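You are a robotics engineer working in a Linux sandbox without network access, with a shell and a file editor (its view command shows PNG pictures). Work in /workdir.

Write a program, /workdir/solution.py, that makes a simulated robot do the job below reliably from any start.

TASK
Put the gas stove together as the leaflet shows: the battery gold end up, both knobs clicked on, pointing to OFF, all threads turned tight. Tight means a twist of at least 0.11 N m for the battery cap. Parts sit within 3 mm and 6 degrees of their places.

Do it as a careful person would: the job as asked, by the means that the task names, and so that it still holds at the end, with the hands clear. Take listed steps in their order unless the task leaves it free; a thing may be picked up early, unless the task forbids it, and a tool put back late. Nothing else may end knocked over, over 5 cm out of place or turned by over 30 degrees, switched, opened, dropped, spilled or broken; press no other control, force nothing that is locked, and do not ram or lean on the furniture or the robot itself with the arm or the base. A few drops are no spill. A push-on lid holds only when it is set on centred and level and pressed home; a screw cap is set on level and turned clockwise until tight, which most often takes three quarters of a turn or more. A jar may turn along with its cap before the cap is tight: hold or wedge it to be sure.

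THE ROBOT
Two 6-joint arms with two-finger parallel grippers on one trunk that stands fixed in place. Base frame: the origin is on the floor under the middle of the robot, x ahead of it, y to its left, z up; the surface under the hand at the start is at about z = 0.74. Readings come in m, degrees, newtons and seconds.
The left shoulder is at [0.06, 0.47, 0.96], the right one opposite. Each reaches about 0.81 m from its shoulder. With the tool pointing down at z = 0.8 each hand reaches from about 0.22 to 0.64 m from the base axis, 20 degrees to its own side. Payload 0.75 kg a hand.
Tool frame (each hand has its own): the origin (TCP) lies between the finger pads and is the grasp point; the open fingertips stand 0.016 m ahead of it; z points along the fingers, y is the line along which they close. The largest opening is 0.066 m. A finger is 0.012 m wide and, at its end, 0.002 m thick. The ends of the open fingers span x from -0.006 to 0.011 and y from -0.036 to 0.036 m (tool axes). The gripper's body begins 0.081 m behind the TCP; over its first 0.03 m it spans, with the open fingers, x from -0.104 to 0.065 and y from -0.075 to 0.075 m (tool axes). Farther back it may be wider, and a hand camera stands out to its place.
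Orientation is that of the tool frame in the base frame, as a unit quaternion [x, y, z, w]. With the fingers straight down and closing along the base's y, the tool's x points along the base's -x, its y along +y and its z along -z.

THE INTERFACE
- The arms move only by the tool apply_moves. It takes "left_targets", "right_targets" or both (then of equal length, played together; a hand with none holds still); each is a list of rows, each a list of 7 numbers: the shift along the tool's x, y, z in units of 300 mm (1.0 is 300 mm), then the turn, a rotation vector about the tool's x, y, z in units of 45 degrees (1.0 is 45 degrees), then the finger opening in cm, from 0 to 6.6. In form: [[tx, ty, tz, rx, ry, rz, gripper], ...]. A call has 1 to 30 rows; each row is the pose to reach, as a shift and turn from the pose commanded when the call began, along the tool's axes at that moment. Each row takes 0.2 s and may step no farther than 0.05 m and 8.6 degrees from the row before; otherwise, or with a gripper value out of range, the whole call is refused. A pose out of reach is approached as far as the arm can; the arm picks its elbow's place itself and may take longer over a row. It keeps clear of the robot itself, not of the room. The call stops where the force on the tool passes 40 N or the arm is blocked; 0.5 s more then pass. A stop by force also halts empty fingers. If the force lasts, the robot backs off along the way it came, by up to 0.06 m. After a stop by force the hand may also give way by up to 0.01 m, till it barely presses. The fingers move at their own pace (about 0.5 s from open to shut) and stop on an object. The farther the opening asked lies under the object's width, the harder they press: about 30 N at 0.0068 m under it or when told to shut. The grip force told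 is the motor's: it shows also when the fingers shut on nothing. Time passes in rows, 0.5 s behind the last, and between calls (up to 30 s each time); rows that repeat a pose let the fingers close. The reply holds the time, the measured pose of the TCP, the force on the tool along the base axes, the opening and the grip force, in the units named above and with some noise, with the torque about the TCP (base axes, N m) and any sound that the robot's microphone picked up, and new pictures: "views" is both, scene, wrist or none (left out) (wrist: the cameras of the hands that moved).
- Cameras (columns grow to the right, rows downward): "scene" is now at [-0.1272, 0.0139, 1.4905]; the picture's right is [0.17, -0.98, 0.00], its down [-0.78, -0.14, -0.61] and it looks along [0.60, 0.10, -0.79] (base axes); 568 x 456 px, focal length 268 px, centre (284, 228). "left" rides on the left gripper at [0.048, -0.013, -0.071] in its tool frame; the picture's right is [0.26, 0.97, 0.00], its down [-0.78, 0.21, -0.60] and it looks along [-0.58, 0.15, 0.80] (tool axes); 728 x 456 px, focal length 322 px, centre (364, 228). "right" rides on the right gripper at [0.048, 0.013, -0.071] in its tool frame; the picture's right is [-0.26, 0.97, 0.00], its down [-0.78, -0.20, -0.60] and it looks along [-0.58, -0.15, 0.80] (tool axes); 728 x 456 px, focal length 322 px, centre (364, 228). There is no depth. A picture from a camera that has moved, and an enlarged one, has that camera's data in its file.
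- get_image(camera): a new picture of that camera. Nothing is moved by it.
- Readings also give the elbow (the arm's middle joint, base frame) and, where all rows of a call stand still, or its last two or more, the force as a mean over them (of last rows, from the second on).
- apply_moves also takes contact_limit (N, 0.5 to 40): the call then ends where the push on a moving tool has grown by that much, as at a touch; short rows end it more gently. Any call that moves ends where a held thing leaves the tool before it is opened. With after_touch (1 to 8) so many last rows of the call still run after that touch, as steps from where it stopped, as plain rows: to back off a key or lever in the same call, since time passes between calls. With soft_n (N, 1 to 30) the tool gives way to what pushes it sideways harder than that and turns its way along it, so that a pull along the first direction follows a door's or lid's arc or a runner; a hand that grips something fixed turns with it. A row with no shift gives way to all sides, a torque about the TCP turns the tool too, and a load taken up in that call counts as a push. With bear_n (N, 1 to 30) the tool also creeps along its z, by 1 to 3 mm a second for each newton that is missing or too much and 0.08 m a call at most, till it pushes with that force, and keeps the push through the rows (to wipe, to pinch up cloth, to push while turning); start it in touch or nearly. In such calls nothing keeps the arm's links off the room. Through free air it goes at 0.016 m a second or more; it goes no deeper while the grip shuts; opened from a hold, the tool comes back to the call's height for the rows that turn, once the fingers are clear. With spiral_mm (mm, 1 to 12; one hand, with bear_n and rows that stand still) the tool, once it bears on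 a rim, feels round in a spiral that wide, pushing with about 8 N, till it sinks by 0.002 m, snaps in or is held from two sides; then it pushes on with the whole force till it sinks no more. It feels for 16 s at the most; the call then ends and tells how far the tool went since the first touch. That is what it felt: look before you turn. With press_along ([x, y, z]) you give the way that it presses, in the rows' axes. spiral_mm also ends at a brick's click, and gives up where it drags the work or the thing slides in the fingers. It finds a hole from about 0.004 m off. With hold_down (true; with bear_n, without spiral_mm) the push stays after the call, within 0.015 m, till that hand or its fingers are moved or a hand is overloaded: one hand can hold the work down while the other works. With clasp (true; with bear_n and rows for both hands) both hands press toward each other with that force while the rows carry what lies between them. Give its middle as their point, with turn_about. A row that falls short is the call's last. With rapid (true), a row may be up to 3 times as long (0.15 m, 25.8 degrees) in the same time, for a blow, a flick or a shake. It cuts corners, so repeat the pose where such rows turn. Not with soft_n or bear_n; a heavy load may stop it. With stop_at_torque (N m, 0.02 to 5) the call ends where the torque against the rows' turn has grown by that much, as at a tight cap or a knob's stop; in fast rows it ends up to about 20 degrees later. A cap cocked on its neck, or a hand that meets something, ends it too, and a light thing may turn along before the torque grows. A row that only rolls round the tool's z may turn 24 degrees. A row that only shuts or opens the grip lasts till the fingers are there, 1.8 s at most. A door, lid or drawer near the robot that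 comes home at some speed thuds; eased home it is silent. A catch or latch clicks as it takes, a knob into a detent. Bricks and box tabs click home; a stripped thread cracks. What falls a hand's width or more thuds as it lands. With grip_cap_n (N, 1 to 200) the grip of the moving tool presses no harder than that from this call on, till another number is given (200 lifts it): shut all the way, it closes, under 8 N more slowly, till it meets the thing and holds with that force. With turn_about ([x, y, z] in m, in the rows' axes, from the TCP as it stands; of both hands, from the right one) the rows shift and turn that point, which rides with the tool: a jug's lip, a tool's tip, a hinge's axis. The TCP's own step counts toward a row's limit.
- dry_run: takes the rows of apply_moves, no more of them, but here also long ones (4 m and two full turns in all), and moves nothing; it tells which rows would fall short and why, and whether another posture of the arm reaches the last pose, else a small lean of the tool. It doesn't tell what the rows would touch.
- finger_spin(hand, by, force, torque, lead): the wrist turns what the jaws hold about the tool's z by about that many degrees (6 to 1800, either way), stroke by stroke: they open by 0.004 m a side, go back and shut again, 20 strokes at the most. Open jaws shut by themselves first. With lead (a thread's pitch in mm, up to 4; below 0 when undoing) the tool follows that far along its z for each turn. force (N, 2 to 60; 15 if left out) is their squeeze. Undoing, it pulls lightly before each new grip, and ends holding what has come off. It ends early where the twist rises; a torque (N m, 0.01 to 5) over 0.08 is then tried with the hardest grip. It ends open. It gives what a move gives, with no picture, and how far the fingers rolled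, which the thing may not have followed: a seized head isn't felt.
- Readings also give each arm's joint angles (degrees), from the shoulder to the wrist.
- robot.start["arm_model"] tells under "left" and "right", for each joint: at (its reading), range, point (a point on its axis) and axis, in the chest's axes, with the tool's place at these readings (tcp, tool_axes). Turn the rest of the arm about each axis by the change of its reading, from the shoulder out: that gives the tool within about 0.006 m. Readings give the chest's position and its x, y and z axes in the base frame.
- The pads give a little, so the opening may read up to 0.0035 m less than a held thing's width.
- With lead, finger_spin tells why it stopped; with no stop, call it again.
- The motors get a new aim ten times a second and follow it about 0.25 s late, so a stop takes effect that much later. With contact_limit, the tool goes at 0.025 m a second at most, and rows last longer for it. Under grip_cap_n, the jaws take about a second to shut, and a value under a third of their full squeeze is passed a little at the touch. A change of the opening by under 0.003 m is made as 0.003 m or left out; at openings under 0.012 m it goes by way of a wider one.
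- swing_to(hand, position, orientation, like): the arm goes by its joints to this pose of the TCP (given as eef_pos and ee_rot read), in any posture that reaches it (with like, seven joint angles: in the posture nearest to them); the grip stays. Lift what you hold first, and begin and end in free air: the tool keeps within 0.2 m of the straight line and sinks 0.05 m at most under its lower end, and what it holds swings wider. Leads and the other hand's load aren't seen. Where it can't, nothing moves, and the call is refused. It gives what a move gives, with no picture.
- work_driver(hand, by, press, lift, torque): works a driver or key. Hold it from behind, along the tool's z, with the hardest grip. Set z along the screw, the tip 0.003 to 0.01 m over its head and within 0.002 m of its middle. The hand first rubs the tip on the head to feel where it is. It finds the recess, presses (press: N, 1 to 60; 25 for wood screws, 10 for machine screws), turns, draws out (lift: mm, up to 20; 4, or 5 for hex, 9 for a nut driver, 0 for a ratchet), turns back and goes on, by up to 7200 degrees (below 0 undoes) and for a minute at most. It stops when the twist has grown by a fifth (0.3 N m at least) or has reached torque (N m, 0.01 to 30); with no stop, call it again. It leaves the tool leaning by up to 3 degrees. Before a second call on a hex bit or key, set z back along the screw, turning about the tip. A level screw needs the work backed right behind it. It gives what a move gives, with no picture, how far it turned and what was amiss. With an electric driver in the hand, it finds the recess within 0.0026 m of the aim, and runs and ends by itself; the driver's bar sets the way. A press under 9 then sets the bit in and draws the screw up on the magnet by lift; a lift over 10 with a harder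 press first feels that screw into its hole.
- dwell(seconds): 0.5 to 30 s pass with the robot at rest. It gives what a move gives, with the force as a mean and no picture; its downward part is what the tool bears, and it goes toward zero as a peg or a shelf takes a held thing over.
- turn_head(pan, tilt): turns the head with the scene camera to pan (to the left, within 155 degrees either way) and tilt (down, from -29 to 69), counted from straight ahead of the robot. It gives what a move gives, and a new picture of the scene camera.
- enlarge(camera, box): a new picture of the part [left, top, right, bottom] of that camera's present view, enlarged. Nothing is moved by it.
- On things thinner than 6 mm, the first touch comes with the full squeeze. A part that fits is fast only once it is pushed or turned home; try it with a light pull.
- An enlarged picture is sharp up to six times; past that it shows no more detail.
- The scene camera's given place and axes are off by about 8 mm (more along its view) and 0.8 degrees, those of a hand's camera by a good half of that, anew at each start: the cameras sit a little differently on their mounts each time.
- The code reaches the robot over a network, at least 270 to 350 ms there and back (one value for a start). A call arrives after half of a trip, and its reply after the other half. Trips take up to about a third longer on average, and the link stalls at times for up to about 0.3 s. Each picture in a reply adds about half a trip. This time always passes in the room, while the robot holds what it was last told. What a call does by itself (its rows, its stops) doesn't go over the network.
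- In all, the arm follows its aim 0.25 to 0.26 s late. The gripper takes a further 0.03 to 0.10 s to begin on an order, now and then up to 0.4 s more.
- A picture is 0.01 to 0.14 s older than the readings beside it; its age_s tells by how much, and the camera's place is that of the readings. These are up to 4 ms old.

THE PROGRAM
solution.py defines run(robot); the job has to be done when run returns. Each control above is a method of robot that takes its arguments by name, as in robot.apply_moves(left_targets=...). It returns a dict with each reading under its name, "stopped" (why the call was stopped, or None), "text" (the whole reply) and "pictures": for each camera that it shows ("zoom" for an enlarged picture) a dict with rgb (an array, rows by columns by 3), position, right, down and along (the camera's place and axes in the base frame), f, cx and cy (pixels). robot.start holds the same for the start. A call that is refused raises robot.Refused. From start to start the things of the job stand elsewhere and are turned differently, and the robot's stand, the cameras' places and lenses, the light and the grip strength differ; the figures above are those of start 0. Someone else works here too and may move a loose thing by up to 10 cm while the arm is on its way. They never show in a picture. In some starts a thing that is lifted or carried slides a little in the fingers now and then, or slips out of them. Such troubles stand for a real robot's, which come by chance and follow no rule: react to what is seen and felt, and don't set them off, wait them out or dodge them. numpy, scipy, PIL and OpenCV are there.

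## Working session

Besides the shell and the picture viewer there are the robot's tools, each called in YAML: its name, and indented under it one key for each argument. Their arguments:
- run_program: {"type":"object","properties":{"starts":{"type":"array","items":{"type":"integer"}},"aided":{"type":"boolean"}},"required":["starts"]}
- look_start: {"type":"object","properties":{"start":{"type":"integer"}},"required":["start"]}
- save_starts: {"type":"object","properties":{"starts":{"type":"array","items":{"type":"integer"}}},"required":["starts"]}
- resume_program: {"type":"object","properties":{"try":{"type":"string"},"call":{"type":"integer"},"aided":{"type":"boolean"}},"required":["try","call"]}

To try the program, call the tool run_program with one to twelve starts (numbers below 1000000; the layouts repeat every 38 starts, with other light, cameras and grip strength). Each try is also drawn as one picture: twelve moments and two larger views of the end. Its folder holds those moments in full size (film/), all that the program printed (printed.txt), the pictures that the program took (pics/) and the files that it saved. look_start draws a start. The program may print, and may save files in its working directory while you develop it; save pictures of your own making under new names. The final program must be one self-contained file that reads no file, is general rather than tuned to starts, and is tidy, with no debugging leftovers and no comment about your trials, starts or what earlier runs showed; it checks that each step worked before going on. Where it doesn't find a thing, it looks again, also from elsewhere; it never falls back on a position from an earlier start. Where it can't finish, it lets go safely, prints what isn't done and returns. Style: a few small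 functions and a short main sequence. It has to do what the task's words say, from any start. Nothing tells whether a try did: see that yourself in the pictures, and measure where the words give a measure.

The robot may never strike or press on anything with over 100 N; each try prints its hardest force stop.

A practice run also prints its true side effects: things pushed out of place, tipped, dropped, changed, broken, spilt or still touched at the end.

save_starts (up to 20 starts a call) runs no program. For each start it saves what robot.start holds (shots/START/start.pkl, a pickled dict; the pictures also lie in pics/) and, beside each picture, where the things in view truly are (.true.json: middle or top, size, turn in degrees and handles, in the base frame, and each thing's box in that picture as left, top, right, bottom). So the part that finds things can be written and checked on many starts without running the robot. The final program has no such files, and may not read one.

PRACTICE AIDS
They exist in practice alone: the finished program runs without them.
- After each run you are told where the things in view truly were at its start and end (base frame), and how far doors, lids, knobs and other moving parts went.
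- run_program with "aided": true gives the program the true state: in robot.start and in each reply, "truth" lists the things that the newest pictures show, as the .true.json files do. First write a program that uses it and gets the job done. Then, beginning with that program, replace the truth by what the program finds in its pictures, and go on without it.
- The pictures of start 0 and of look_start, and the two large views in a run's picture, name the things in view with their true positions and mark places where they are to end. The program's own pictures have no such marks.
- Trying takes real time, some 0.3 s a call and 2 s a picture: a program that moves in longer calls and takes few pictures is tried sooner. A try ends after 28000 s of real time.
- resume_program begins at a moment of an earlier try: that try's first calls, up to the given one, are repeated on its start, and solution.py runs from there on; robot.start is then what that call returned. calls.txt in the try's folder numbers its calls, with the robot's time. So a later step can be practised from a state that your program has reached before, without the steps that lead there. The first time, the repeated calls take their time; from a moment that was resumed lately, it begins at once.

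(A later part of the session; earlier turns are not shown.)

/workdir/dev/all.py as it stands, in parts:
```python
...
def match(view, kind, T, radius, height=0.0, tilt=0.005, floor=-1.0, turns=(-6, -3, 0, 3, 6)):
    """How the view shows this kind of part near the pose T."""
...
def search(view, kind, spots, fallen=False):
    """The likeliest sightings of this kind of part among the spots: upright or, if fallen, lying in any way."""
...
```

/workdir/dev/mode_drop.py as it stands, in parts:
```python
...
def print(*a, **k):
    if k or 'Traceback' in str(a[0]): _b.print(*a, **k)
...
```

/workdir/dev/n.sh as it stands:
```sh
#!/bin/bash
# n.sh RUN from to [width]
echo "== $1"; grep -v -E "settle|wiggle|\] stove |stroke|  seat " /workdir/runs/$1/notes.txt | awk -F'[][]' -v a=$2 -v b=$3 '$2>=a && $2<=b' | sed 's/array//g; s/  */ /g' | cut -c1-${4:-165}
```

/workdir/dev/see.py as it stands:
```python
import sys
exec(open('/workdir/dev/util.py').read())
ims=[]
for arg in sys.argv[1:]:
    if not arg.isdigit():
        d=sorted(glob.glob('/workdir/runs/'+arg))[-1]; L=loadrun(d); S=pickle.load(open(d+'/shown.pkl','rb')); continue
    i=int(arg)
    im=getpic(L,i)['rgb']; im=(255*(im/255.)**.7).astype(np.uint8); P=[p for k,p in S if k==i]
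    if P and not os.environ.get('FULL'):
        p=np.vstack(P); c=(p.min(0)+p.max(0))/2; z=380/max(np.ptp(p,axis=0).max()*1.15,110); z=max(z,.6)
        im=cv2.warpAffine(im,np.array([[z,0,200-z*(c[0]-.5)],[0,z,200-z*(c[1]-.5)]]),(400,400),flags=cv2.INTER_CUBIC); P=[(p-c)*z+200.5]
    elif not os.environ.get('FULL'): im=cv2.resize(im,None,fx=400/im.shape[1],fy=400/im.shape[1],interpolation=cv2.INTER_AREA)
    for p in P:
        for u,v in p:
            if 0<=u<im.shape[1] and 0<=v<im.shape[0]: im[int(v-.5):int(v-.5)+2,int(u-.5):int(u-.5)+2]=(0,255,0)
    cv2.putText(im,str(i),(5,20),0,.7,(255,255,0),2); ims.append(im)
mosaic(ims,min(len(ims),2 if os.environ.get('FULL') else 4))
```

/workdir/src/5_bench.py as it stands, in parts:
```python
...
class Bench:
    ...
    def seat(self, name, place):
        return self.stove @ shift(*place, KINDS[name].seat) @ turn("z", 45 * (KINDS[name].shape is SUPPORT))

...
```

run_program:
  starts: [96,97,98,99,100,101,102,103]

```text
start 96: the program ran to its end; ended at 1045 s after 632 calls; force stops 0; side effects: none; picture: runs/019_start96/film.png
truly, at the start (base frame, m): drip ring middle [0.471, -0.344, 0.748], turned 26.0 degrees; large burner base middle [0.26, -0.178, 0.752], turned -4.0 degrees; large flame ring middle [0.483, -0.187, 0.749], turned 133.0 degrees; large burner cap middle [0.287, -0.058, 0.748], turned -101.0 degrees; pan support middle [0.693, -0.237, 0.772], turned 95.0 degrees; drip ring middle [0.425, 0.552, 0.748], turned -116.0 degrees; small burner base middle [0.261, 0.409, 0.752], turned -85.0 degrees; small flame ring middle [0.266, 0.588, 0.749], turned -26.0 degrees; small burner cap middle [0.275, 0.313, 0.748], turned -61.0 degrees; pan support middle [0.782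, 0.49, 0.772], turned -52.0 degrees; igniter battery middle [0.262, 0.239, 0.765], turned 57.0 degrees; stove knob middle [0.26, 0.086, 0.754], turned -25.0 degrees; stove knob middle [0.282, 0.17, 0.754], turned -116.0 degrees; battery cap middle [0.253, 0.016, 0.752], turned -97.0 degrees; gas stove middle [0.465, 0.139, 0.785], turned -90.0 degrees
truly, at the end (base frame, m): drip ring middle [0.49, 0.015, 0.818], turned 133.0 degrees; large burner base middle [0.49, 0.285, 0.826], turned 90.0 degrees; large flame ring middle [0.492, 0.285, 0.84], turned -127.0 degrees; large burner cap middle [0.492, 0.284, 0.85], turned -119.0 degrees; pan support middle [0.49, 0.016, 0.835], turned 90.0 degrees; drip ring middle [0.491, 0.285, 0.818], turned -170.0 degrees; small burner base middle [0.489, 0.015, 0.826], turned -47.0 degrees; small flame ring middle [0.489, 0.014, 0.84], turned -177.0 degrees; small burner cap middle [0.488, 0.014, 0.85], turned 16.0 degrees; pan support middle [0.491, 0.284, 0.835], turned -90.0 degrees; stove knob middle [0.365, 0.089, 0.824], turned -89.0 degrees; stove knob middle [0.365, 0.211, 0.824], turned -89.0 degrees; battery cap middle [0.535, 0.15, 0.822], turned -104.0 degrees
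drip ring: something is in the fingers' way
small burner cap: the fingers did not close on it
small burner cap: it is no longer as it was seen
The stove is put together.

start 97: the program ran to its end; ended at 1164 s after 639 calls; force stops 0; side effects: none; picture: runs/019_start97/film.png
truly, at the start (base frame, m): drip ring middle [0.412, -0.283, 0.748], turned -76.0 degrees; large burner base middle [0.28, -0.25, 0.752], turned -174.0 degrees; large flame ring middle [0.247, -0.421, 0.749], turned -2.0 degrees; large burner cap middle [0.243, -0.143, 0.748], turned -93.0 degrees; pan support middle [0.736, -0.296, 0.772], turned 124.0 degrees; drip ring middle [0.506, 0.518, 0.748], turned 155.0 degrees; small burner base middle [0.334, 0.398, 0.752], turned 80.0 degrees; small flame ring middle [0.368, 0.624, 0.749], turned 86.0 degrees; small burner cap middle [0.261, 0.324, 0.748], turned 34.0 degrees; pan support middle [0.736, 0.494, 0.772], turned 125.0 degrees; igniter battery middle [0.246, 0.484, 0.765], turned 113.0 degrees; stove knob middle [0.257, 0.212, 0.754], turned 14.0 degrees; stove knob middle [0.27, 0.036, 0.754], turned -20.0 degrees; battery cap middle [0.257, -0.033, 0.752], turned -113.0 degrees; gas stove middle [0.465, 0.089, 0.785], turned -90.0 degrees
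truly, at the end (base frame, m): drip ring middle [0.49, -0.036, 0.818], turned -30.0 degrees; large burner base middle [0.49, 0.235, 0.826], turned -93.0 degrees; large flame ring middle [0.491, 0.234, 0.84], turned 126.0 degrees; large burner cap middle [0.492, 0.233, 0.85], turned -3.0 degrees; pan support middle [0.491, -0.034, 0.835], turned -180.0 degrees; drip ring middle [0.491, 0.235, 0.818], turned 131.0 degrees; small burner base middle [0.49, -0.034, 0.826], turned 101.0 degrees; small flame ring middle [0.49, -0.033, 0.84], turned 57.0 degrees; small burner cap middle [0.49, -0.033, 0.85], turned 80.0 degrees; pan support middle [0.491, 0.236, 0.835], turned 90.0 degrees; stove knob middle [0.365, 0.161, 0.824], turned -90.0 degrees; stove knob middle [0.365, 0.039, 0.824], turned -90.0 degrees; battery cap middle [0.535, 0.1, 0.822], turned -52.0 degrees
small base: the fingers did not close on it
pan support: stopped in row 6 (left hand): the held thing left the tool; the commanded pose is now the measured one
The stove is put together.

start 98: the program ran to its end; ended at 1308 s after 706 calls; force stops 0; side effects: none; picture: runs/019_start98/film.png
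truly, at the start (base frame, m): drip ring middle [0.431, -0.326, 0.748], turned -86.0 degrees; large burner base middle [0.269, -0.317, 0.752], turned -69.0 degrees; large flame ring middle [0.299, -0.424, 0.749], turned -66.0 degrees; large burner cap middle [0.328, -0.202, 0.748], turned 80.0 degrees; pan support middle [0.618, -0.389, 0.772], turned 92.0 degrees; drip ring middle [0.445, 0.424, 0.748], turned -77.0 degrees; small burner base middle [0.586, 0.423, 0.752], turned -71.0 degrees; small flame ring middle [0.392, 0.556, 0.749], turned -27.0 degrees; small burner cap middle [0.337, 0.293, 0.748], turned 149.0 degrees; pan support middle [0.777, 0.522, 0.772], turned 32.0 degrees; igniter battery middle [0.266, 0.295, 0.765], turned -117.0 degrees; stove knob middle [0.332, -0.017, 0.754], turned -22.0 degrees; stove knob middle [0.303, 0.13, 0.754], turned -21.0 degrees; battery cap middle [0.306, -0.091, 0.752], turned -96.0 degrees; gas stove middle [0.515, 0.039, 0.785], turned -90.0 degrees
truly, at the end (base frame, m): drip ring middle [0.54, -0.085, 0.818], turned -41.0 degrees; large burner base middle [0.54, 0.184, 0.826], turned -87.0 degrees; large flame ring middle [0.54, 0.182, 0.84], turned 93.0 degrees; large burner cap middle [0.54, 0.182, 0.85], turned 85.0 degrees; pan support middle [0.542, -0.084, 0.835], turned 90.0 degrees; drip ring middle [0.541, 0.184, 0.818], turned -116.0 degrees; small burner base middle [0.54, -0.085, 0.826], turned -70.0 degrees; small flame ring middle [0.54, -0.084, 0.84], turned -94.0 degrees; small burner cap middle [0.54, -0.084, 0.85], turned 57.0 degrees; pan support middle [0.542, 0.184, 0.835], turned 0.0 degrees; stove knob middle [0.415, -0.011, 0.824], turned -88.0 degrees; stove knob middle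 [0.415, 0.111, 0.824], turned -91.0 degrees; battery cap middle [0.585, 0.05, 0.822], turned -73.0 degrees
small flame ring: it is no longer as it was seen
small flame ring: stopped in row 5 (left hand): the held thing left the tool; the commanded pose is now the measured one
large burner cap: it does not sit right
knob: it is not fast
The stove is put together.

start 99: the program ran to its end; ended at 1039 s after 651 calls; force stops 0; side effects: none; picture: runs/019_start99/film.png
truly, at the start (base frame, m): drip ring middle [0.467, -0.405, 0.748], turned -179.0 degrees; large burner base middle [0.308, -0.367, 0.752], turned -91.0 degrees; large flame ring middle [0.515, -0.556, 0.749], turned -95.0 degrees; large burner cap middle [0.31, -0.266, 0.748], turned 118.0 degrees; pan support middle [0.759, -0.453, 0.772], turned 62.0 degrees; drip ring middle [0.468, 0.481, 0.748], turned 115.0 degrees; small burner base middle [0.356, 0.26, 0.752], turned -28.0 degrees; small flame ring middle [0.292, 0.355, 0.749], turned 136.0 degrees; small burner cap middle [0.345, -0.181, 0.748], turned -7.0 degrees; pan support middle [0.683, 0.394, 0.772], turned -169.0 degrees; igniter battery middle [0.548, 0.358, 0.765], turned 3.0 degrees; stove knob middle [0.295, -0.109, 0.754], turned -144.0 degrees; stove knob middle [0.427, 0.295, 0.754], turned -47.0 degrees; battery cap middle [0.322, -0.023, 0.752], turned 68.0 degrees; gas stove middle [0.515, -0.061, 0.785], turned -90.0 degrees
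truly, at the end (base frame, m): drip ring middle [0.541, -0.184, 0.818], turned -169.0 degrees; large burner base middle [0.54, 0.084, 0.826], turned -138.0 degrees; large flame ring middle [0.54, 0.084, 0.84], turned -11.0 degrees; large burner cap middle [0.54, 0.083, 0.85], turned -130.0 degrees; pan support middle [0.539, -0.186, 0.835], turned 90.0 degrees; drip ring middle [0.541, 0.085, 0.818], turned 42.0 degrees; small burner base middle [0.541, -0.185, 0.826], turned -40.0 degrees; small flame ring middle [0.542, -0.185, 0.84], turned 114.0 degrees; small burner cap middle [0.542, -0.186, 0.85], turned 23.0 degrees; pan support middle [0.538, 0.085, 0.835], turned -180.0 degrees; stove knob middle [0.415, -0.111, 0.824], turned -89.0 degrees; stove knob middle [0.415, 0.011, 0.824], turned -89.0 degrees; battery cap middle [0.585, -0.05, 0.822], turned 78.0 degrees
The stove is put together.

start 100: the program ran to its end; ended at 982 s after 550 calls; force stops 0; side effects: none; picture: runs/019_start100/film.png
truly, at the start (base frame, m): drip ring middle [0.437, -0.353, 0.748], turned -99.0 degrees; large burner base middle [0.264, -0.25, 0.752], turned 121.0 degrees; large flame ring middle [0.232, -0.367, 0.749], turned 135.0 degrees; large burner cap middle [0.255, -0.145, 0.748], turned -95.0 degrees; pan support middle [0.688, -0.379, 0.772], turned 143.0 degrees; drip ring middle [0.445, 0.48, 0.748], turned 101.0 degrees; small burner base middle [0.299, 0.367, 0.752], turned -40.0 degrees; small flame ring middle [0.256, 0.541, 0.749], turned -157.0 degrees; small burner cap middle [0.512, 0.356, 0.748], turned 152.0 degrees; pan support middle [0.666, 0.519, 0.772], turned -159.0 degrees; igniter battery middle [0.296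, 0.243, 0.765], turned -178.0 degrees; stove knob middle [0.261, 0.013, 0.754], turned 20.0 degrees; stove knob middle [0.262, 0.103, 0.754], turned 77.0 degrees; battery cap middle [0.261, -0.059, 0.752], turned -104.0 degrees; gas stove middle [0.465, 0.039, 0.785], turned -90.0 degrees
truly, at the end (base frame, m): drip ring middle [0.49, -0.085, 0.818], turned -42.0 degrees; large burner base middle [0.491, 0.185, 0.826], turned 92.0 degrees; large flame ring middle [0.491, 0.185, 0.84], turned -66.0 degrees; large burner cap middle [0.491, 0.185, 0.85], turned -26.0 degrees; pan support middle [0.49, -0.084, 0.835], turned 180.0 degrees; drip ring middle [0.49, 0.185, 0.818], turned 81.0 degrees; small burner base middle [0.491, -0.085, 0.826], turned -16.0 degrees; small flame ring middle [0.491, -0.086, 0.84], turned 43.0 degrees; small burner cap middle [0.491, -0.086, 0.85], turned 159.0 degrees; pan support middle [0.491, 0.184, 0.835], turned 180.0 degrees; stove knob middle [0.365, -0.011, 0.824], turned -90.0 degrees; stove knob middle [0.365, 0.111, 0.824], turned -90.0 degrees; battery cap middle [0.535, 0.05, 0.822], turned -88.0 degrees
The stove is put together.

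start 101: the program ran to its end; ended at 1029 s after 651 calls; force stops 0; side effects: none; picture: runs/019_start101/film.png
truly, at the start (base frame, m): drip ring middle [0.465, -0.421, 0.748], turned -94.0 degrees; large burner base middle [0.461, -0.548, 0.752], turned -122.0 degrees; large flame ring middle [0.315, -0.527, 0.749], turned -175.0 degrees; large burner cap middle [0.277, -0.277, 0.748], turned 126.0 degrees; pan support middle [0.719, -0.478, 0.772], turned -127.0 degrees; drip ring middle [0.434, 0.318, 0.748], turned -118.0 degrees; small burner base middle [0.264, 0.174, 0.752], turned -125.0 degrees; small flame ring middle [0.404, 0.516, 0.749], turned 170.0 degrees; small burner cap middle [0.3, 0.289, 0.748], turned -96.0 degrees; pan support middle [0.659, 0.428, 0.772], turned 64.0 degrees; igniter battery middle [0.301, 0.062, 0.765], turned 26.0 degrees; stove knob middle [0.333, -0.384, 0.754], turned -30.0 degrees; stove knob middle [0.305, 0.005, 0.754], turned -78.0 degrees; battery cap middle [0.312, -0.107, 0.752], turned -54.0 degrees; gas stove middle [0.515, -0.061, 0.785], turned -90.0 degrees
truly, at the end (base frame, m): drip ring middle [0.538, -0.186, 0.818], turned -54.0 degrees; large burner base middle [0.54, 0.084, 0.826], turned -123.0 degrees; large flame ring middle [0.54, 0.083, 0.84], turned -64.0 degrees; large burner cap middle [0.54, 0.084, 0.85], turned 138.0 degrees; pan support middle [0.54, -0.187, 0.835], turned -90.0 degrees; drip ring middle [0.541, 0.083, 0.818], turned -165.0 degrees; small burner base middle [0.54, -0.185, 0.826], turned 133.0 degrees; small flame ring middle [0.54, -0.185, 0.84], turned 86.0 degrees; small burner cap middle [0.54, -0.184, 0.85], turned 179.0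 degrees; pan support middle [0.54, 0.084, 0.835], turned 0.0 degrees; stove knob middle [0.414, -0.112, 0.824], turned -89.0 degrees; stove knob middle [0.415, 0.011, 0.824], turned -91.0 degrees; battery cap middle [0.584, -0.051, 0.822], turned -26.0 degrees
The stove is put together.

start 102: the program ran to its end; ended at 1080 s after 630 calls; force stops 0; side effects: none; picture: runs/019_start102/film.png
truly, at the start (base frame, m): drip ring middle [0.426, -0.301, 0.748], turned -92.0 degrees; large burner base middle [0.262, -0.212, 0.752], turned 50.0 degrees; large flame ring middle [0.277, -0.322, 0.749], turned -24.0 degrees; large burner cap middle [0.282, -0.1, 0.748], turned -95.0 degrees; pan support middle [0.703, -0.329, 0.772], turned 24.0 degrees; drip ring middle [0.418, 0.509, 0.748], turned -166.0 degrees; small burner base middle [0.295, 0.394, 0.752], turned -81.0 degrees; small flame ring middle [0.259, 0.587, 0.749], turned -133.0 degrees; small burner cap middle [0.29, 0.118, 0.748], turned -1.0 degrees; pan support middle [0.647, 0.507, 0.772], turned -60.0 degrees; igniter battery middle [0.294, 0.234, 0.765], turned 71.0 degrees; stove knob middle [0.256, 0.044, 0.754], turned 48.0 degrees; stove knob middle [0.269, 0.296, 0.754], turned -124.0 degrees; battery cap middle [0.276, -0.031, 0.752], turned -24.0 degrees; gas stove middle [0.465, 0.089, 0.785], turned -90.0 degrees
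truly, at the end (base frame, m): drip ring middle [0.487, -0.031, 0.818], turned -40.0 degrees; large burner base middle [0.485, 0.238, 0.826], turned 21.0 degrees; large flame ring middle [0.486, 0.238, 0.84], turned 42.0 degrees; large burner cap middle [0.485, 0.238, 0.85], turned -100.0 degrees; pan support middle [0.487, -0.032, 0.835], turned 90.0 degrees; drip ring middle [0.486, 0.238, 0.818], turned 158.0 degrees; small burner base middle [0.488, -0.032, 0.826], turned -51.0 degrees; small flame ring middle [0.489, -0.031, 0.84], turned 93.0 degrees; small burner cap middle [0.488, -0.03, 0.85], turned 21.0 degrees; pan support middle [0.486, 0.237, 0.835], turned -90.0 degrees; stove knob middle [0.361, 0.041, 0.824], turned -90.0 degrees; stove knob middle [0.36, 0.164, 0.824], turned -91.0 degrees; battery cap middle [0.531, 0.104, 0.822], turned -89.0 degrees
battery cap: stopped in row 7 (left hand): the held thing left the tool; the commanded pose is now the measured one
The stove is put together.

start 103: the program ran to its end; ended at 608 s after 209 calls; force stops 0; side effects: none; picture: runs/019_start103/film.png
truly, at the start (base frame, m): drip ring middle [0.496, -0.53, 0.748], turned 89.0 degrees; large burner base middle [0.299, -0.309, 0.752], turned -77.0 degrees; large flame ring middle [0.335, -0.45, 0.749], turned 160.0 degrees; large burner cap middle [0.297, -0.218, 0.748], turned 9.0 degrees; pan support middle [0.716, -0.469, 0.772], turned -27.0 degrees; drip ring middle [0.515, 0.39, 0.748], turned -120.0 degrees; small burner base middle [0.355, 0.494, 0.752], turned -139.0 degrees; small flame ring middle [0.331, 0.356, 0.749], turned 150.0 degrees; small burner cap middle [0.328, 0.135, 0.748], turned -106.0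 degrees; pan support middle [0.796, 0.388, 0.772], turned -117.0 degrees; igniter battery middle [0.277, -0.107, 0.765], turned 78.0 degrees; stove knob middle [0.346, -0.054, 0.754], turned -3.0 degrees; stove knob middle [0.318, 0.066, 0.754], turned -105.0 degrees; battery cap middle [0.336, -0.145, 0.752], turned -80.0 degrees; gas stove middle [0.515, -0.011, 0.785], turned -90.0 degrees
truly, at the end (base frame, m): drip ring middle [0.496, -0.53, 0.748], turned 89.0 degrees; large burner base middle [0.299, -0.309, 0.752], turned -77.0 degrees; large flame ring middle [0.335, -0.45, 0.749], turned 160.0 degrees; large burner cap middle [0.297, -0.218, 0.748], turned 9.0 degrees; pan support middle [0.716, -0.469, 0.772], turned -27.0 degrees; drip ring middle [0.515, 0.39, 0.748], turned -120.0 degrees; small burner base middle [0.355, 0.494, 0.752], turned -139.0 degrees; small flame ring middle [0.331, 0.356, 0.749], turned 150.0 degrees; small burner cap middle [0.328, 0.137, 0.748], turned -104.0 degrees; igniter battery middle [0.35, 0.112, 0.753], turned -53.0 degrees; stove knob middle [0.346, -0.054, 0.754], turned -3.0 degrees; stove knob middle [0.259, 0.011, 0.754], turned -106.0 degrees; battery cap middle [0.336, -0.145, 0.752], turned -80.0 degrees; gas stove middle [0.515, -0.011, 0.785], turned -90.0 degrees
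battery: stopped in row 14 (left hand): the held thing left the tool; the commanded pose is now the measured one
battery: no hand can get at it
battery: no hand can get at it
battery: no hand can get at it
battery: no hand can get at it
battery: no hand can get at it
battery: no hand can get at it
battery: no hand can get at it
battery: no hand can get at it
battery: no hand can get at it
battery: no hand can get at it
battery: no hand can get at it
Stopped, as the battery could not be fitted. Not done: battery, battery cap, drip ring, drip ring, large base, small base, large flame ring, small flame ring, large burner cap, small burner cap, pan support, pan support, knob, knob
```

```bash
cd /workdir; dev/n.sh 019_start103 50 130 170 | grep -v found | head -30; dev/n.sh 019_start102 80 175 150 | head -40
```

```text
== 019_start103
[50] hob 3 0.69 [ 0.45 0.21 -0.34]
[51] right 10 [ 0.04 -0.2 0.08 1.49 -0.57 0.51] [ 0.15 -1.64 6.98] [0.48 0.3 0.2 ] [512.83 4.68 810. ]
[57] plan battery left direct 4.5 (0, 0, 0) 38 [ 275.84 -104.4 739.98] 0 [582.83 5.38 780. ] 0
[59] inspect battery 0.99 [ 0.37 -2. 0.53] turn [-0.01 -0.15 0. ]
[68] gripped 0.0252 [ 1.65 0.44 -1.2 ]
[69] STOPPED stopped in row 14 (left hand): the held thing left the tool; the commanded pose is now the measured one
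[69] TROUBLE battery stopped in row 14 (left hand): the held thing left the tool; the commanded pose is now the measured one
[77] leads [(([337.47, 113.23, 765.31]), 102, 0.88, 25)]
[79] trace battery [337.47 113.23 765.31] [(([346.66, 113.83, 752.5 ]), 91, 0.88, 58)]
[82] trace battery [ 276.21 -106.4 765.51] [(([346.66, 113.83, 752.5 ]), 91, 0.88, 58)]
[82] at [346.66 113.83 752.5 ] 91.4
[82] TROUBLE battery no hand can get at it
[90] leads [(([329.83, 111.42, 777.01]), 104, 0.86, 23)]
[92] trace battery [329.83 111.42 777.01] [(([346.56, 113.65, 751.63]), 90, 0.88, 53)]
[94] trace battery [346.66 113.83 752.5 ] [(([346.72, 113.76, 751.3 ]), 90, 0.86, 51)]
[94] at [346.56 113.65 751.63] 89.77
[94] TROUBLE battery no hand can get at it
[102] leads [(([330.3 , 111.61, 776.28]), 104, 0.83, 21)]
[104] trace battery [330.3 111.61 776.28] [(([347.6 , 113.38, 750.2 ]), 87, 0.88, 51)]
[106] trace battery [346.56 113.65 751.63] [(([346.72, 113.5 , 751.72]), 88, 0.9, 61)]
[106] at [346.72 113.5 751.72] 88.23
[106] TROUBLE battery no hand can get at it
[114] leads []
[116] trace battery [346.72 113.5 751.72] [(([347.4 , 113.34, 750.7 ]), 86, 0.9, 61)]
[116] at [347.4 113.34 750.7 ] 86.09
[116] TROUBLE battery no hand can get at it
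[124] leads [(([334.09, 112.37, 770.4 ]), 102, 0.89, 23)]
[126] trace battery [334.09 112.37 770.4 ] [(([347.54, 113.26, 750.71]), 86, 0.89, 62)]
[128] trace battery [347.4 113.34 750.7 ] [(([347.01, 113.37, 751.14]), 87, 0.86, 63)]
== 019_start102
[81] down [-0.01 -0.66 -0.68] [ 0.9 -0.2 2. ]
[82] down [-0.16 -0.79 -0.28] [ 0.4 -0.3 2.7]
[88] sits battery 0.96 [-1.46 -0.32 0. ] lean 0.94 turn -0.0 20.0 -13.0
[94] plan battery cap left direct 1.5 (0, 0, 0) 10 [279.82 -31.97 740. ] 0 [538.99 97.62 810. ] 0
[96] inspect battery cap 0.8 [-0.45 -1.31 2.08] turn [-0.01 -0.06 0. ]
[102] gripped 0.0394 [-0.57 0.9 -1.34]
[104] held 0.91 [-0.15 -0.1 -0.04] [-0.42 -0.23 0. ]
[104] onto 0.58 [ 2.52 -1.62 1.76]
[111] down [ 0.34 -0.57 3.69] [ 2. -1.3 5.5]
```

View /workdir/runs/019_start103/film.png

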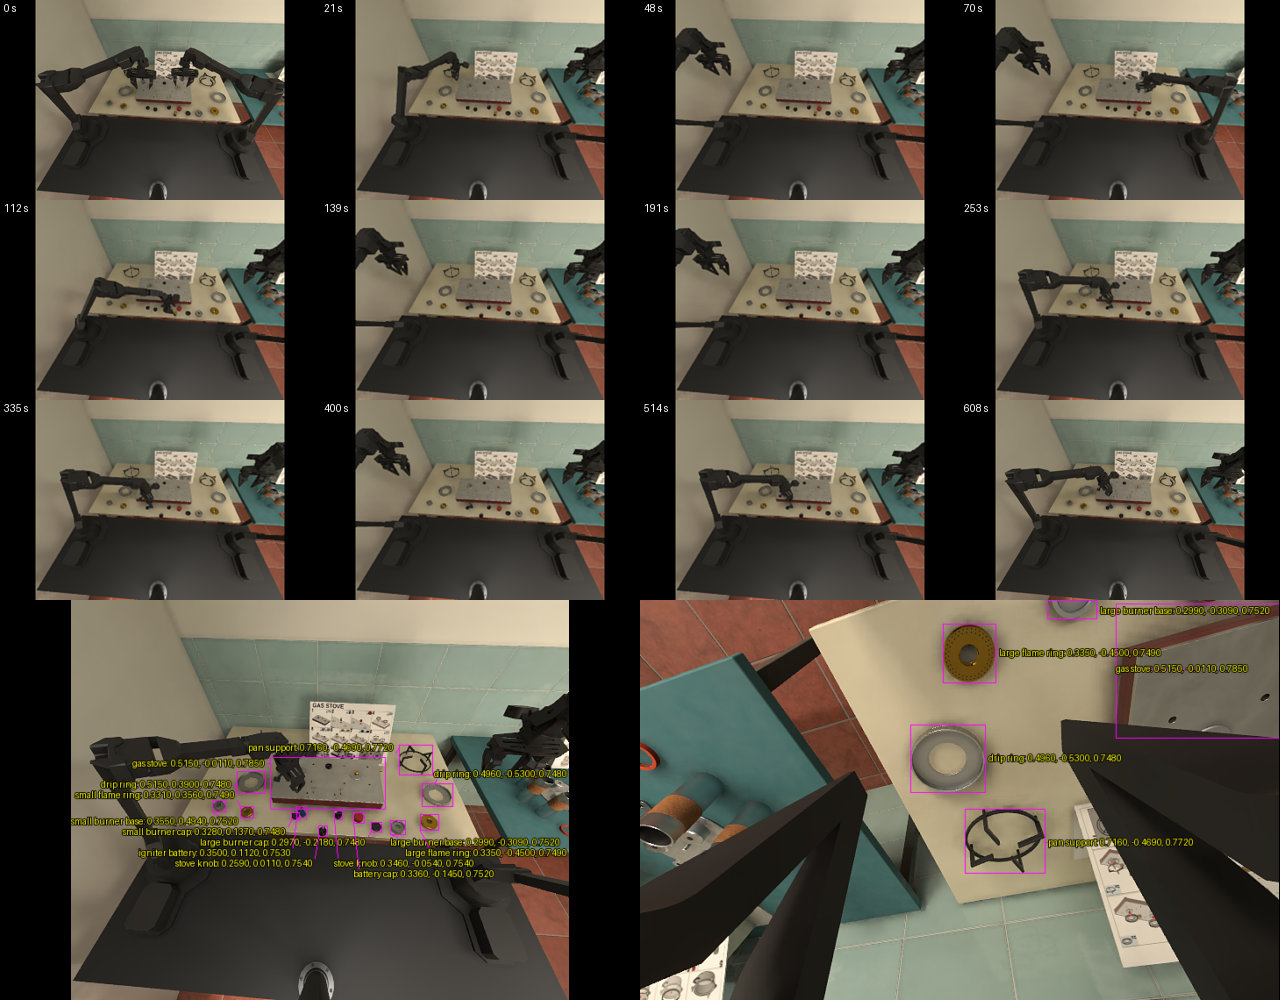

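```bash
cd /workdir; awk -F'[][]' '$2>=104 && $2<=215' runs/019_start102/notes.txt | grep -v settle | sed 's/array//g; s/  */ /g' | cut -c1-130 | head -48; for r in 96 97 98; do grep -n TROUBLE runs/019_start$r/notes.txt | cut -c1-70; done
```

```text
[104] held 0.91 [-0.15 -0.1 -0.04] [-0.42 -0.23 0. ]
[104] onto 0.58 [ 2.52 -1.62 1.76]
[104] seat [ 2.52 -1.62 1.76]
[111] down [ 0.34 -0.57 3.69] [ 2. -1.3 5.5]
[113] stroke 24 [-0.72 -3.57 9.61] [-7.7 3.8 2.8] 0.05 0.0394 []
[114] stroke 48 [-1.33 -4.36 9.58] [-10.6 7. 2.4] 0.11 0.0394 []
[121] stroke 80 [1.36 0.26 6.19] [ 9.2 -7.9 2.2] 0.11 0.0391 []
[122] stroke 112 [ 0.46 -1.41 6.02] [-8.6 5. 1.5] 0.06 0.0391 []
[123] stroke 144 [-0.91 -2.44 5.8 ] [-11.6 6.4 2.6] 0.12 0.0391 []
[129] stroke 176 [-0.01 0.92 3.85] [ 9.3 -7.1 1.5] 0.08 0.0391 []
[130] stroke 208 [-0.44 -0.37 3.9 ] [-9.4 6.4 1.2] 0.07 0.0391 []
[131] stroke 240 [-1.14 -1.05 3.6 ] [-10.3 6.5 0.8] 0.09 0.0391 []
[137] stroke 272 [0.69 0.71 3.55] [ 3.8 -3.9 -0.7] 0.1 0.0391 []
[138] stroke 304 [ 0.03 -0.86 3.41] [-8.5 5.6 -0.3] 0.06 0.0391 []
[139] stroke 336 [-0.96 -1.53 3.22] [-9.4 6.8 -0.3] 0.1 0.0391 []
[145] stroke 368 [0.17 0.95 2.57] [ 9.8 -7.6 0.6] 0.1 0.0391 []
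[146] stroke 400 [-0.39 -0.49 2.41] [-5.5 3.8 0.4] 0.09 0.0391 []
[147] stroke 432 [-1.32 -1.06 2.1 ] [-6. 3.4 0.1] 0.09 0.0391 []
[153] stroke 464 [-0.06 0.83 3.54] [ 6.7 -5.1 2.7] 0.08 0.0394 []
[154] stroke 496 [-0.19 -0.49 3.51] [-8. 5.7 2.9] 0.09 0.0394 []
[155] stroke 528 [-1.22 -0.98 3.42] [-9.7 6.2 1.7] 0.1 0.0394 []
[161] stroke 560 [0.47 0.85 1.37] [ 8.9 -6.8 1.2] 0.11 0.0391 []
[162] stroke 592 [-0.37 -0.45 1.51] [-0.1 -0.6 0.7] 0.08 0.0391 []
[163] stroke 624 [-1.12 -1.49 1.32] [-9.9 5.2 0.7] 0.12 0.0391 []
[169] stroke 656 [-0.9 0.96 1.63] [ 7. -5.7 1.8] 0.1 0.0394 []
[170] stroke 688 [-1.27 0.26 1.59] [-11.8 8.6 2.1] 0.04 0.0394 []
[171] stroke 720 [-1.6 -0.05 1.37] [-14. 8.7 1.8] 0.09 0.0394 []
[177] stroke 752 [-0.24 0.56 0.76] [ 8.9 -7.5 0.1] 0.25 0.0394 []
[178] stroke 784 [ 0.23 -0.91 1.01] [-7.9 5. -0.4] 0.49 0.0391 []
[179] stroke 816 [ -0.68 -11.8 1.71] [-3.9 -0.3 0.1] 0.21 0.0369 []
[185] stroke 848 [ 9.84 -3.08 1.68] [ 25.1 -19.7 -5.3] 0.6 0.0369 []
[186] stroke 880 [ 6.35 -10.62 2.82] [ 12. -11. 0.] 0.22 0.0313 []
[187] STOPPED stopped in row 7 (left hand): the held thing left the tool; the commanded pose is now the measured one
[187] TROUBLE battery cap stopped in row 7 (left hand): the held thing left the tool; the commanded pose is now the measured one
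[198] stove 0.85 [-4.39 3.65 -0. ] 0.48
[198] leads [(([523.46, 100.44, 832.58]), 1, 1.0, 38)]
[200] trace battery cap [523.46 100.44 832.58] [(([535.13, 101.75, 823.2 ]), 2, 0.98, 69)]
[202] trace battery cap [538.99 97.62 822. ] [(([535.54, 101.76, 823.36]), 1, 0.91, 67)]
[202] at [535.16 101.4 823.2 ] 0.0
[202] plan battery cap left direct 0.5 (0, 0, 0) 20 [535.16 101.4 811.2 ] 0 [534.6 101.86 810. ] 0
[204] inspect battery cap 0.84 [-0.6 0.94 -0.65] turn [-0. 0.03 0. ]
[214] gripped 0.0397 [-0.56 -0.06 2. ]
105:[191] TROUBLE drip ring something is in the fingers' way
228:[450] TROUBLE small burner cap the fingers did not close on it
236:[467] TROUBLE small burner cap it is no longer as it was seen
155:[295] TROUBLE small base the fingers did not close on it
249:[493] TROUBLE pan support stopped in row 6 (left hand): the held t
203:[363] TROUBLE small flame ring it is no longer as it was seen
216:[385] TROUBLE small flame ring stopped in row 5 (left hand): the h
270:[484] TROUBLE large burner cap it does not sit right
354:[637] TROUBLE knob it is not fast
```

```bash
cd /workdir; python - <<'E'
import glob,re
for d in sorted(glob.glob('runs/01[4-9]_start*')):
    T=[]
    for l in open(d+'/notes.txt'):
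        m=re.match(r'\[\d+\]\s+stroke (\d+) \[([^\]]*)\] \[([^\]]*)\] (\S+) (\S+)',l)
        if m:
            if T and int(m[1])<T[-1][0]: break
            T.append((int(m[1]),float(m[4]),float(m[2].split()[2]),max(abs(float(x)) for x in m[2].split()[:2])))
    if len(T)>4: print(d[5:].replace('_start',':'),T[-1][0],'free max %.2f'%max(t[1] for t in T[:-4]),' '.join('%.2f'%t[1] for t in T[-4:]),'side %.0f'%T[-1][3])
E
dev/n.sh 019_start96 178 205 140; dev/n.sh 019_start96 440 480 140; dev/n.sh 019_start97 286 312 140
```

```text
014:0 768 free max 0.11 0.06 0.18 0.60 0.65 side 0
014:6 768 free max 0.14 0.10 0.10 0.29 0.34 side 2
014:7 780 free max 0.13 0.06 0.25 0.89 0.58 side 9
014:8 748 free max 0.12 0.09 0.04 0.56 0.45 side 2
014:9 772 free max 0.12 0.10 0.20 0.44 0.54 side 3
016:92 756 free max 0.11 0.09 0.17 0.39 0.49 side 1
016:93 776 free max 0.12 0.04 0.14 0.46 0.42 side 2
016:94 800 free max 0.12 0.03 0.23 0.58 0.58 side 1
016:95 772 free max 0.12 0.10 0.16 0.49 0.50 side 2
017:0 752 free max 0.11 0.09 0.06 0.26 0.58 side 2
017:11 756 free max 0.12 0.12 0.06 0.61 0.48 side 4
017:13 748 free max 0.11 0.07 0.04 0.27 0.44 side 2
017:4 780 free max 0.14 0.06 0.25 0.50 0.51 side 2
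017:6 816 free max 0.21 0.48 0.25 0.48 0.40 side 1
017:8 748 free max 0.10 0.07 0.06 0.26 0.57 side 1
018:0 772 free max 0.12 0.09 0.20 1.00 0.87 side 7
018:11 756 free max 0.12 0.12 0.13 0.62 0.59 side 2
018:15 776 free max 0.13 0.09 0.21 0.64 0.62 side 1
018:6 772 free max 0.15 0.10 0.13 0.50 0.52 side 0
018:8 748 free max 0.14 0.08 0.03 0.43 0.29 side 2
019:100 800 free max 0.11 0.04 0.08 0.45 0.40 side 1
019:101 756 free max 0.11 0.09 0.21 0.39 0.37 side 3
019:102 880 free max 0.25 0.49 0.21 0.60 0.22 side 11
019:96 872 free max 0.12 0.10 0.22 0.70 0.84 side 14
019:97 752 free max 0.14 0.10 0.05 0.34 0.81 side 6
019:98 756 free max 0.13 0.07 0.09 0.56 0.54 side 1
019:99 748 free max 0.11 0.09 0.08 0.28 0.92 side 5
== 019_start96
[181] plan drip ring left direct 0.3 (0, 0, -0.0645) 0 [430.26 553.33 739.99] 0 [496.26 286.87 810. ] 0
[183] inspect drip ring 0.72 [ 2.94 3.5 -6.72] turn [0.08 0. 0. ]
[191] TROUBLE drip ring something is in the fingers' way
[202] leads [(([692.13, 800.08, 782.92]), 45, 0.34, -21), (([425.39, 549.35, 758.7 ]), 2, 0.83, 92)]
[204] trace drip ring [692.13 800.08 782.92] []
== 019_start96
[441] plan small burner cap left direct 2.5 (0, 0, 0) 20 [281.54 313.73 740. ] 0 [497.15 16.87 842. ] 0
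[443] inspect small burner cap 0.95 [ 0.36 -0. -0.82] turn [ 0.01 -0.05 -0. ]
[450] gripped 0.0257 [-0.64 -0.29 -0.21]
[450] TROUBLE small burner cap the fingers did not close on it
[461] leads [(([236.74, 253.23, 760.35]), 2, 1.0, 28)]
[463] trace small burner cap [236.74 253.23 760.35] [(([244.79, 257.57, 749. ]), 4, 0.94, 45)]
[465] trace small burner cap [281.9 313.72 747.17] [(([307.91, 314.48, 784.42]), 47, 0.51, 1)]
[465] at [244.79 257.57 749. ] 4.1
[465] plan small burner cap left direct 2.4 (0, 0, 0) 30 [245.34 257.4 741.02] 4 [497.15 16.87 842. ] 0
[467] inspect small burner cap 0.0 [-1.73 0.41 -0.91] turn [-3.25 -2.59 0. ]
[467] TROUBLE small burner cap it is no longer as it was seen
[478] leads [(([236.77, 253.05, 760.46]), 2, 1.0, 28), (([691.69, 811.08, 787.43]), 60, 0.55, 5)]
[480] trace small burner cap [236.77 253.05 760.46] [(([243.81, 258.42, 747.79]), 3, 0.91, 43)]
== 019_start97
[286] plan small base left direct 2.2 (0, 0, 0) 30 [338.34 400.09 739.99] 0 [496.74 -32.58 814. ] 0
[289] inspect small base 0.86 [-0.49 0.36 0.37] turn [ 0.04 -0.02 -0. ]
[295] gripped 0.0378 [ 1.9 0.4 -0.21]
[295] TROUBLE small base the fingers did not close on it
[307] leads [(([398.97, 415.35, 753.69]), 1, 0.83, 60)]
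[309] trace small base [398.97 415.35 753.69] [(([399.48, 416.63, 753.06]), 0, 0.81, 116)]
[311] trace small base [337.86 400.45 752.35] [(([380.17, 414.04, 777.58]), 138, 0.46, -29)]
[311] at [399.57 416.62 753.06] 0.0
[311] plan small base left direct 2.5 (0, 0, 0) 38 [399.57 416.62 741.06] 0 [496.74 -32.58 814. ] 0
```

```bash
cd /workdir; awk -F'[][]' '$2>=466 && $2<=505' runs/019_start98/notes.txt | grep -v settle | sed 's/array//g; s/  */ /g' | cut -c1-140; awk -F'[][]' '$2>=610 && $2<=680' runs/019_start98/notes.txt | grep -v settle | sed 's/array//g; s/  */ /g' | cut -c1-120
```

```text
[467] gripped 0.0425 [ 1.35 -0.44 1.1 ]
[469] held 0.94 [ 0.52 -0.39 0.22] [ 0.12 -0.44 -0. ]
[469] onto 0.93 [1.14 0.39 0.3 ]
[469] seat [1.14 0.39 0.3 ]
[476] down [ 2.46 -0.77 4.35] [-1.3 0.5 5.4]
[478] wiggle 0.002 [ 2.17 -0.77 -0.06] [ 6.4 -4.7 1.1]
[484] sits large burner cap 0.97 [3.04 0.32 0. ] lean 0.1 turn 0.0 19.74 11.0
[484] TROUBLE large burner cap it does not sit right
[491] stove 0.93 [-0.13 -0.13 -0. ] -0.0039
[491] leads [(([580.22, 195.06, 817.61]), 17, 0.85, 23), (([ 384.91, -175.86, 818.1 ]), 163, 0.43, -2)]
[493] trace large burner cap [580.22 195.06 817.61] [(([545.68, 184.31, 850.86]), 3, 0.87, 35)]
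[496] trace large burner cap [ 384.91 -175.86 818.1 ] [(([ 381.23, -176.65, 783.08]), 73, 0.57, 7)]
[499] trace large burner cap [542.28 184.98 850. ] [(([545.45, 184.97, 850.86]), 0, 0.93, 52)]
[499] at [545.45 184.94 850.86] 0.0
[501] sits large burner cap 1.0 [3.05 0.28 0. ] lean 0.0735 turn -0.0 20.62 12.59
[501] plan large burner cap left direct 0.5 (0, 0, 0) 20 [545.45 184.94 842.86] 0 [542.28 184.98 842. ] 0
[503] inspect large burner cap 0.9 [ 0.3 -0.21 -0.77] turn [ 0.02 -0.06 -0. ]
[616] gripped 0.0108 [ 1.47 -1.2 1. ]
[618] held 0.74 [-1.75 0.4 0.08] [-0.11 -8.37 1. ]
[618] seat [ 0.01 -0.08 0.1 ]
[622] down [-0.48 0.41 -1.05] [-0.4 0.1 1.4]
[623] down [-0.48 0.11 0.06] [0.5 0.8 4.8]
[624] press [-0.42 -0.07 -1.03] [ 1.7 -0.2 8.3] []
[625] press [-0.49 -0.15 -1.13] [-2.5 2.3 11.4] []
[626] press [-0.24 -0.38 -1.13] [-0.9 0. 16.8] []
[627] press [-0.25 -0.28 -1.22] [-4.3 5.7 17.7] []
[628] press [ 0.28 -0.95 -1.22] [-6.9 6.8 17.8] []
[629] press [ 0.97 -1.53 -1.21] [-3.2 2.9 22.6] []
[630] press [ 1.29 -1.92 -1.31] [-4. 3.5 26.1] []
[631] press [ 1.69 -2.17 -1.31] [-5.9 6.2 29.4] []
[632] press [ 2.18 -2.79 -1.39] [-4.3 4.4 31. ] []
[633] press [ 2.61 -3.22 -1.38] [-5.6 4.7 34.8] []
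[637] TROUBLE knob it is not fast
[645] stove 0.67 [-0.19 -0.13 -0. ] 0.0078
[645] leads [(([418.23, 110.77, 823.89]), 1, 0.91, 53)]
[647] trace knob [418.23 110.77 823.89] [(([417.78, 110.57, 823.61]), 1, 0.87, 83)]
[649] trace knob [417.38 111.17 823.8 ] [(([417.7 , 110.63, 823.71]), 1, 0.91, 86)]
[649] at [417.85 110.91 823.71] 0.0
[649] plan knob left direct 0.4 (0, 0, 0) 10 [417.85 110.91 809.91] 0 [417.38 111.17 810. ] 0
[651] inspect knob 0.77 [-0.13 0.13 -0.1 ] turn [ 0.1 0.04 -0.48]
[657] gripped 0.0108 [ 0.83 -0.31 1.19]
[658] press [-0.26 -0. -0.09] [-2.6 0.8 12.8] []
[659] press [-0.11 -0.09 -0.19] [-2.6 2.6 15.5] []
[660] press [ 0.04 -0.25 -0.27] [-4.4 3.9 17.7] []
[661] press [ 0.48 -0.64 -0.37] [-5.5 4.4 21.1] []
[662] press [ 0.52 -0.38 -1.66] [-5.6 6. 22.1] ['heard: snap']
[668] sits knob 0.84 [ 1.19 -0.7 -0.01] lean 1.75 turn -1.86 42.1 3.0
[671] stove 0.67 [-0.15 -0.15 -0. ] 0.0154
[671] plan knob right direct 0.8 (0, 0, 0) 20 [335.29 -17.32 739.99] 0 [417.89 -12.23 810. ] 0
[673] inspect knob 0.84 [-0.63 0.77 -0.08] turn [-0.05 -0.02 -0.87]
```

```bash
cd /workdir; export OMP_NUM_THREADS=1; ls runs/019_start98 | head -20; python dev/see.py 019_start96 183 467 019_start98 618 484; grep -h "sits" runs/019_start*/notes.txt runs/016_start*/notes.txt | python -c "
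import sys,re,collections,numpy as np
D=collections.defaultdict(list)
for l in sys.stdin:
    m=re.search(r'sits ([a-z ]+) [\d.]+ \[([^\]]*)\]',l); D[m[1]].append(np.hypot(*map(float,m[2].split()[:2])))
for k,v in D.items(): print(k,' '.join('%.1f'%x for x in sorted(v)[::-1][:8]),'med %.1f'%np.median(v))"
```

```text
calls.txt
film
film.png
kept.pkl
log.pkl
notes.txt
pics
printed.txt
shown.pkl
solution.py
battery 2.0 1.6 1.5 1.4 1.3 1.1 1.0 0.9 med 1.1
battery cap 2.6 0.9 0.6 0.6 0.5 0.5 0.4 0.3 med 0.4
drip ring 4.2 1.9 1.7 1.6 1.6 1.5 1.5 1.4 med 1.4
large base 2.3 1.4 1.0 0.9 0.8 0.6 0.5 0.5 med 0.6
small base 1.0 1.0 1.0 0.9 0.9 0.9 0.9 0.8 med 0.9
large flame ring 3.0 2.7 1.8 1.7 1.5 1.3 1.3 1.3 med 1.3
small flame ring 2.5 2.3 2.0 1.9 1.9 1.7 1.5 1.2 med 1.7
large burner cap 3.1 3.1 2.6 2.5 2.4 1.8 1.5 1.4 med 1.5
small burner cap 3.3 2.9 2.6 2.5 2.4 2.3 2.2 2.1 med 2.2
pan support 11.2 11.1 11.0 10.1 7.7 4.9 4.3 3.6 med 2.0
knob 1.6 1.5 1.4 1.4 1.4 1.3 1.3 1.2 med 1.2
```

View /workdir/pics/a.png

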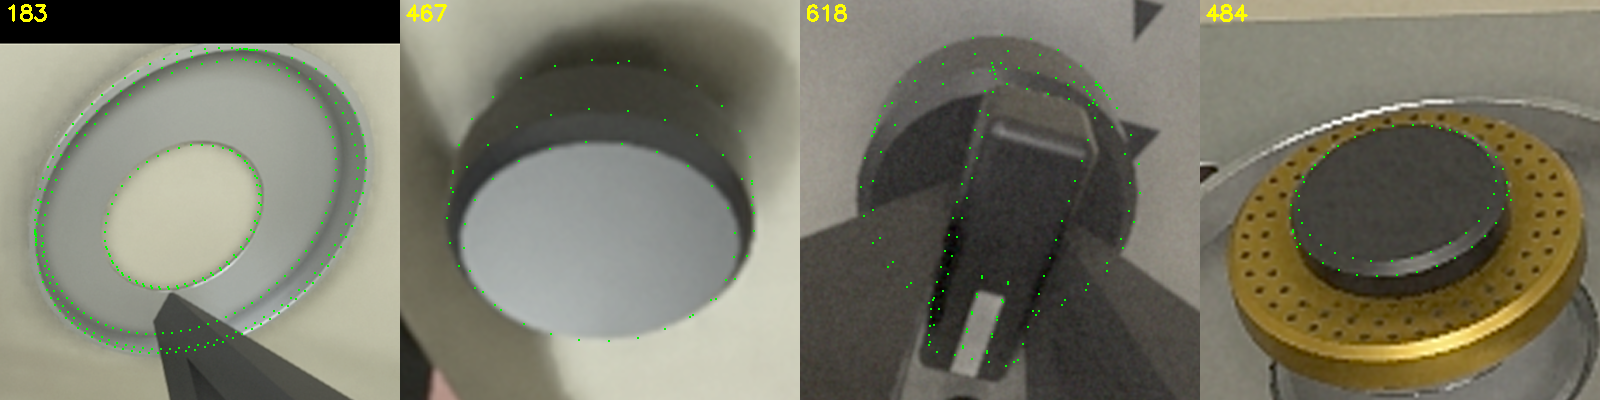

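```bash
cd /workdir; cat > dev/off.py <<'E'
import glob,re,sys,numpy as np
np.set_printoptions(suppress=True,precision=1)
V=lambda l:np.array([float(x) for x in re.search(r'\] .*?\[([^\]]*)\]',l)[1].split()])
R={}
for d in sorted(sum((glob.glob('/workdir/runs/'+a) for a in sys.argv[1:]),[])):
    for l in open(d+'/notes.txt'):
        if ' plan ' in l: side='L' if ' left ' in l else 'R'; seat=down=None
        elif '  seat ' in l: seat=V(l)
        elif '  down ' in l or '  wiggle' in l: down=V(l); f=l
        elif '  centred ' in l: down=V(l); seat=down*0
        elif '  sits ' in l and down is not None:
            n=re.search(r'sits ([a-z ]+) ',l)[1]; s=V(l)[:2]; sg=np.array([1,-1 if side=='L' else 1])
            R.setdefault(n.replace('large ','').replace('small ',''),[]).append(np.r_[seat[:2]*sg,down[:2]*sg,s*sg,(s-seat[:2]-down[:2])*sg]); down=None
for n,v in R.items():
    v=np.array(v); r=np.hypot(v[:,4],v[:,5]); print('%-11s'%n,len(v),'mean seat,down,sits,res',v.mean(0),'sd',v.std(0),'worst',np.sort(r)[::-1][:4])
E
python dev/off.py '019*'; grep -n "sits pan" runs/019*/notes.txt | sed 's/  */ /g' | cut -c10-110
```

```text
battery     7 mean seat,down,sits,res [-0.3 -0.   0.1  0.4 -0.8  0.1 -0.6 -0.2] sd [0.6 0.5 0.3 0.5 0.7 0.6 0.9 0.8] worst [2.  1.5 1.3 1.1]
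battery cap 6 mean seat,down,sits,res [ 0.3  0.5  0.5  0.5  0.3 -0.2 -0.4 -1.2] sd [0.7 0.6 0.4 0.5 0.  0.4 0.6 1. ] worst [0.9 0.5 0.5 0.4]
drip ring   14 mean seat,down,sits,res [ 0.1 -0.1  0.2  0.4  0.8 -0.   0.5 -0.3] sd [0.6 0.6 0.5 0.8 0.7 0.6 0.7 0.8] worst [1.7 1.6 1.6 1.5]
base        14 mean seat,down,sits,res [-0.1 -0.1  0.2  0.3  0.4  0.   0.3 -0.2] sd [1.2 0.6 0.6 0.6 0.4 0.6 1.  0.7] worst [1.4 1.  1.  0.9]
flame ring  14 mean seat,down,sits,res [ 0.2 -0.1  0.5  0.3  1.1 -0.   0.4 -0.2] sd [0.6 0.5 0.6 0.6 0.6 0.7 0.8 0.5] worst [2.3 2.  1.9 1.8]
burner cap  15 mean seat,down,sits,res [ 0.5 -0.   0.7  0.4  1.1  0.3 -0.1 -0.2] sd [0.7 0.7 0.7 0.6 1.2 1.2 0.7 0.8] worst [3.1 2.6 2.5 2.4]
pan support 14 mean seat,down,sits,res [ 0.  -0.1  0.8  0.6  0.8  0.2  0.  -0.4] sd [0.4 0.4 0.6 0.5 1.  0.9 0.7 0.8] worst [2.4 2.  2.  1.9]
knob        13 mean seat,down,sits,res [-0.2  0.2  0.3  0.3  1.1  0.3  1.  -0.2] sd [0.2 0.3 0.3 0.4 0.2 0.5 0.3 0.6] worst [1.6 1.5 1.4 1.4]
start100/notes.txt:248:[456] sits pan support 0.82 [ 1.36 -0.94 0.17] lean 0.11 turn -0.49 197.66 -28
start100/notes.txt:261:[480] sits pan support 0.8 [0.73 0.88 0.17] lean 0.14 turn -0.19 198.64 -301.3
start101/notes.txt:276:[549] sits pan support 0.8 [-0.22 -0.22 0.2 ] lean 0.16 turn 0.34 224.41 -301.
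start101/notes.txt:289:[578] sits pan support 0.79 [ 1.47 -0.86 0.23] lean 0.11 turn 0.1 202.12 -286.
start102/notes.txt:270:[534] sits pan support 0.83 [ 2. -1.39 0.14] lean 0.0591 turn -0.0773 213.31 -
start102/notes.txt:283:[561] sits pan support 0.82 [ 0.06 -1.39 0.11] lean 0.0674 turn -0.0942 208.25
start96/notes.txt:268:[537] sits pan support 0.82 [ 1.68 -0.27 0.13] lean 0.0825 turn -0.22 217.16 -2
start96/notes.txt:281:[566] sits pan support 0.85 [0.65 0.73 0.22] lean 0.067 turn -0.089 244.07 -301
start97/notes.txt:266:[532] sits pan support 0.83 [1.75 0.65 0.14] lean 0.0537 turn -0.0891 246.91 -2
start97/notes.txt:280:[563] sits pan support 0.84 [1.66 1.2 0.25] lean 0.0647 turn 0.0233 248.74 -297
start98/notes.txt:317:[578] sits pan support 0.83 [ 1. -0.9 0.21] lean 0.0425 turn -0.42 222.33 -276.
start98/notes.txt:330:[603] sits pan support 0.86 [1.81 0.67 0.15] lean 0.13 turn 0.0838 238.78 -294.
start99/notes.txt:269:[541] sits pan support 0.79 [-1.02 0.25 0.24] lean 0.0854 turn 0.14 226.42 -322
start99/notes.txt:282:[571] sits pan support 0.78 [-1.12 -1.62 0.29] lean 0.17 turn 0.1 207.3 -308.13
```

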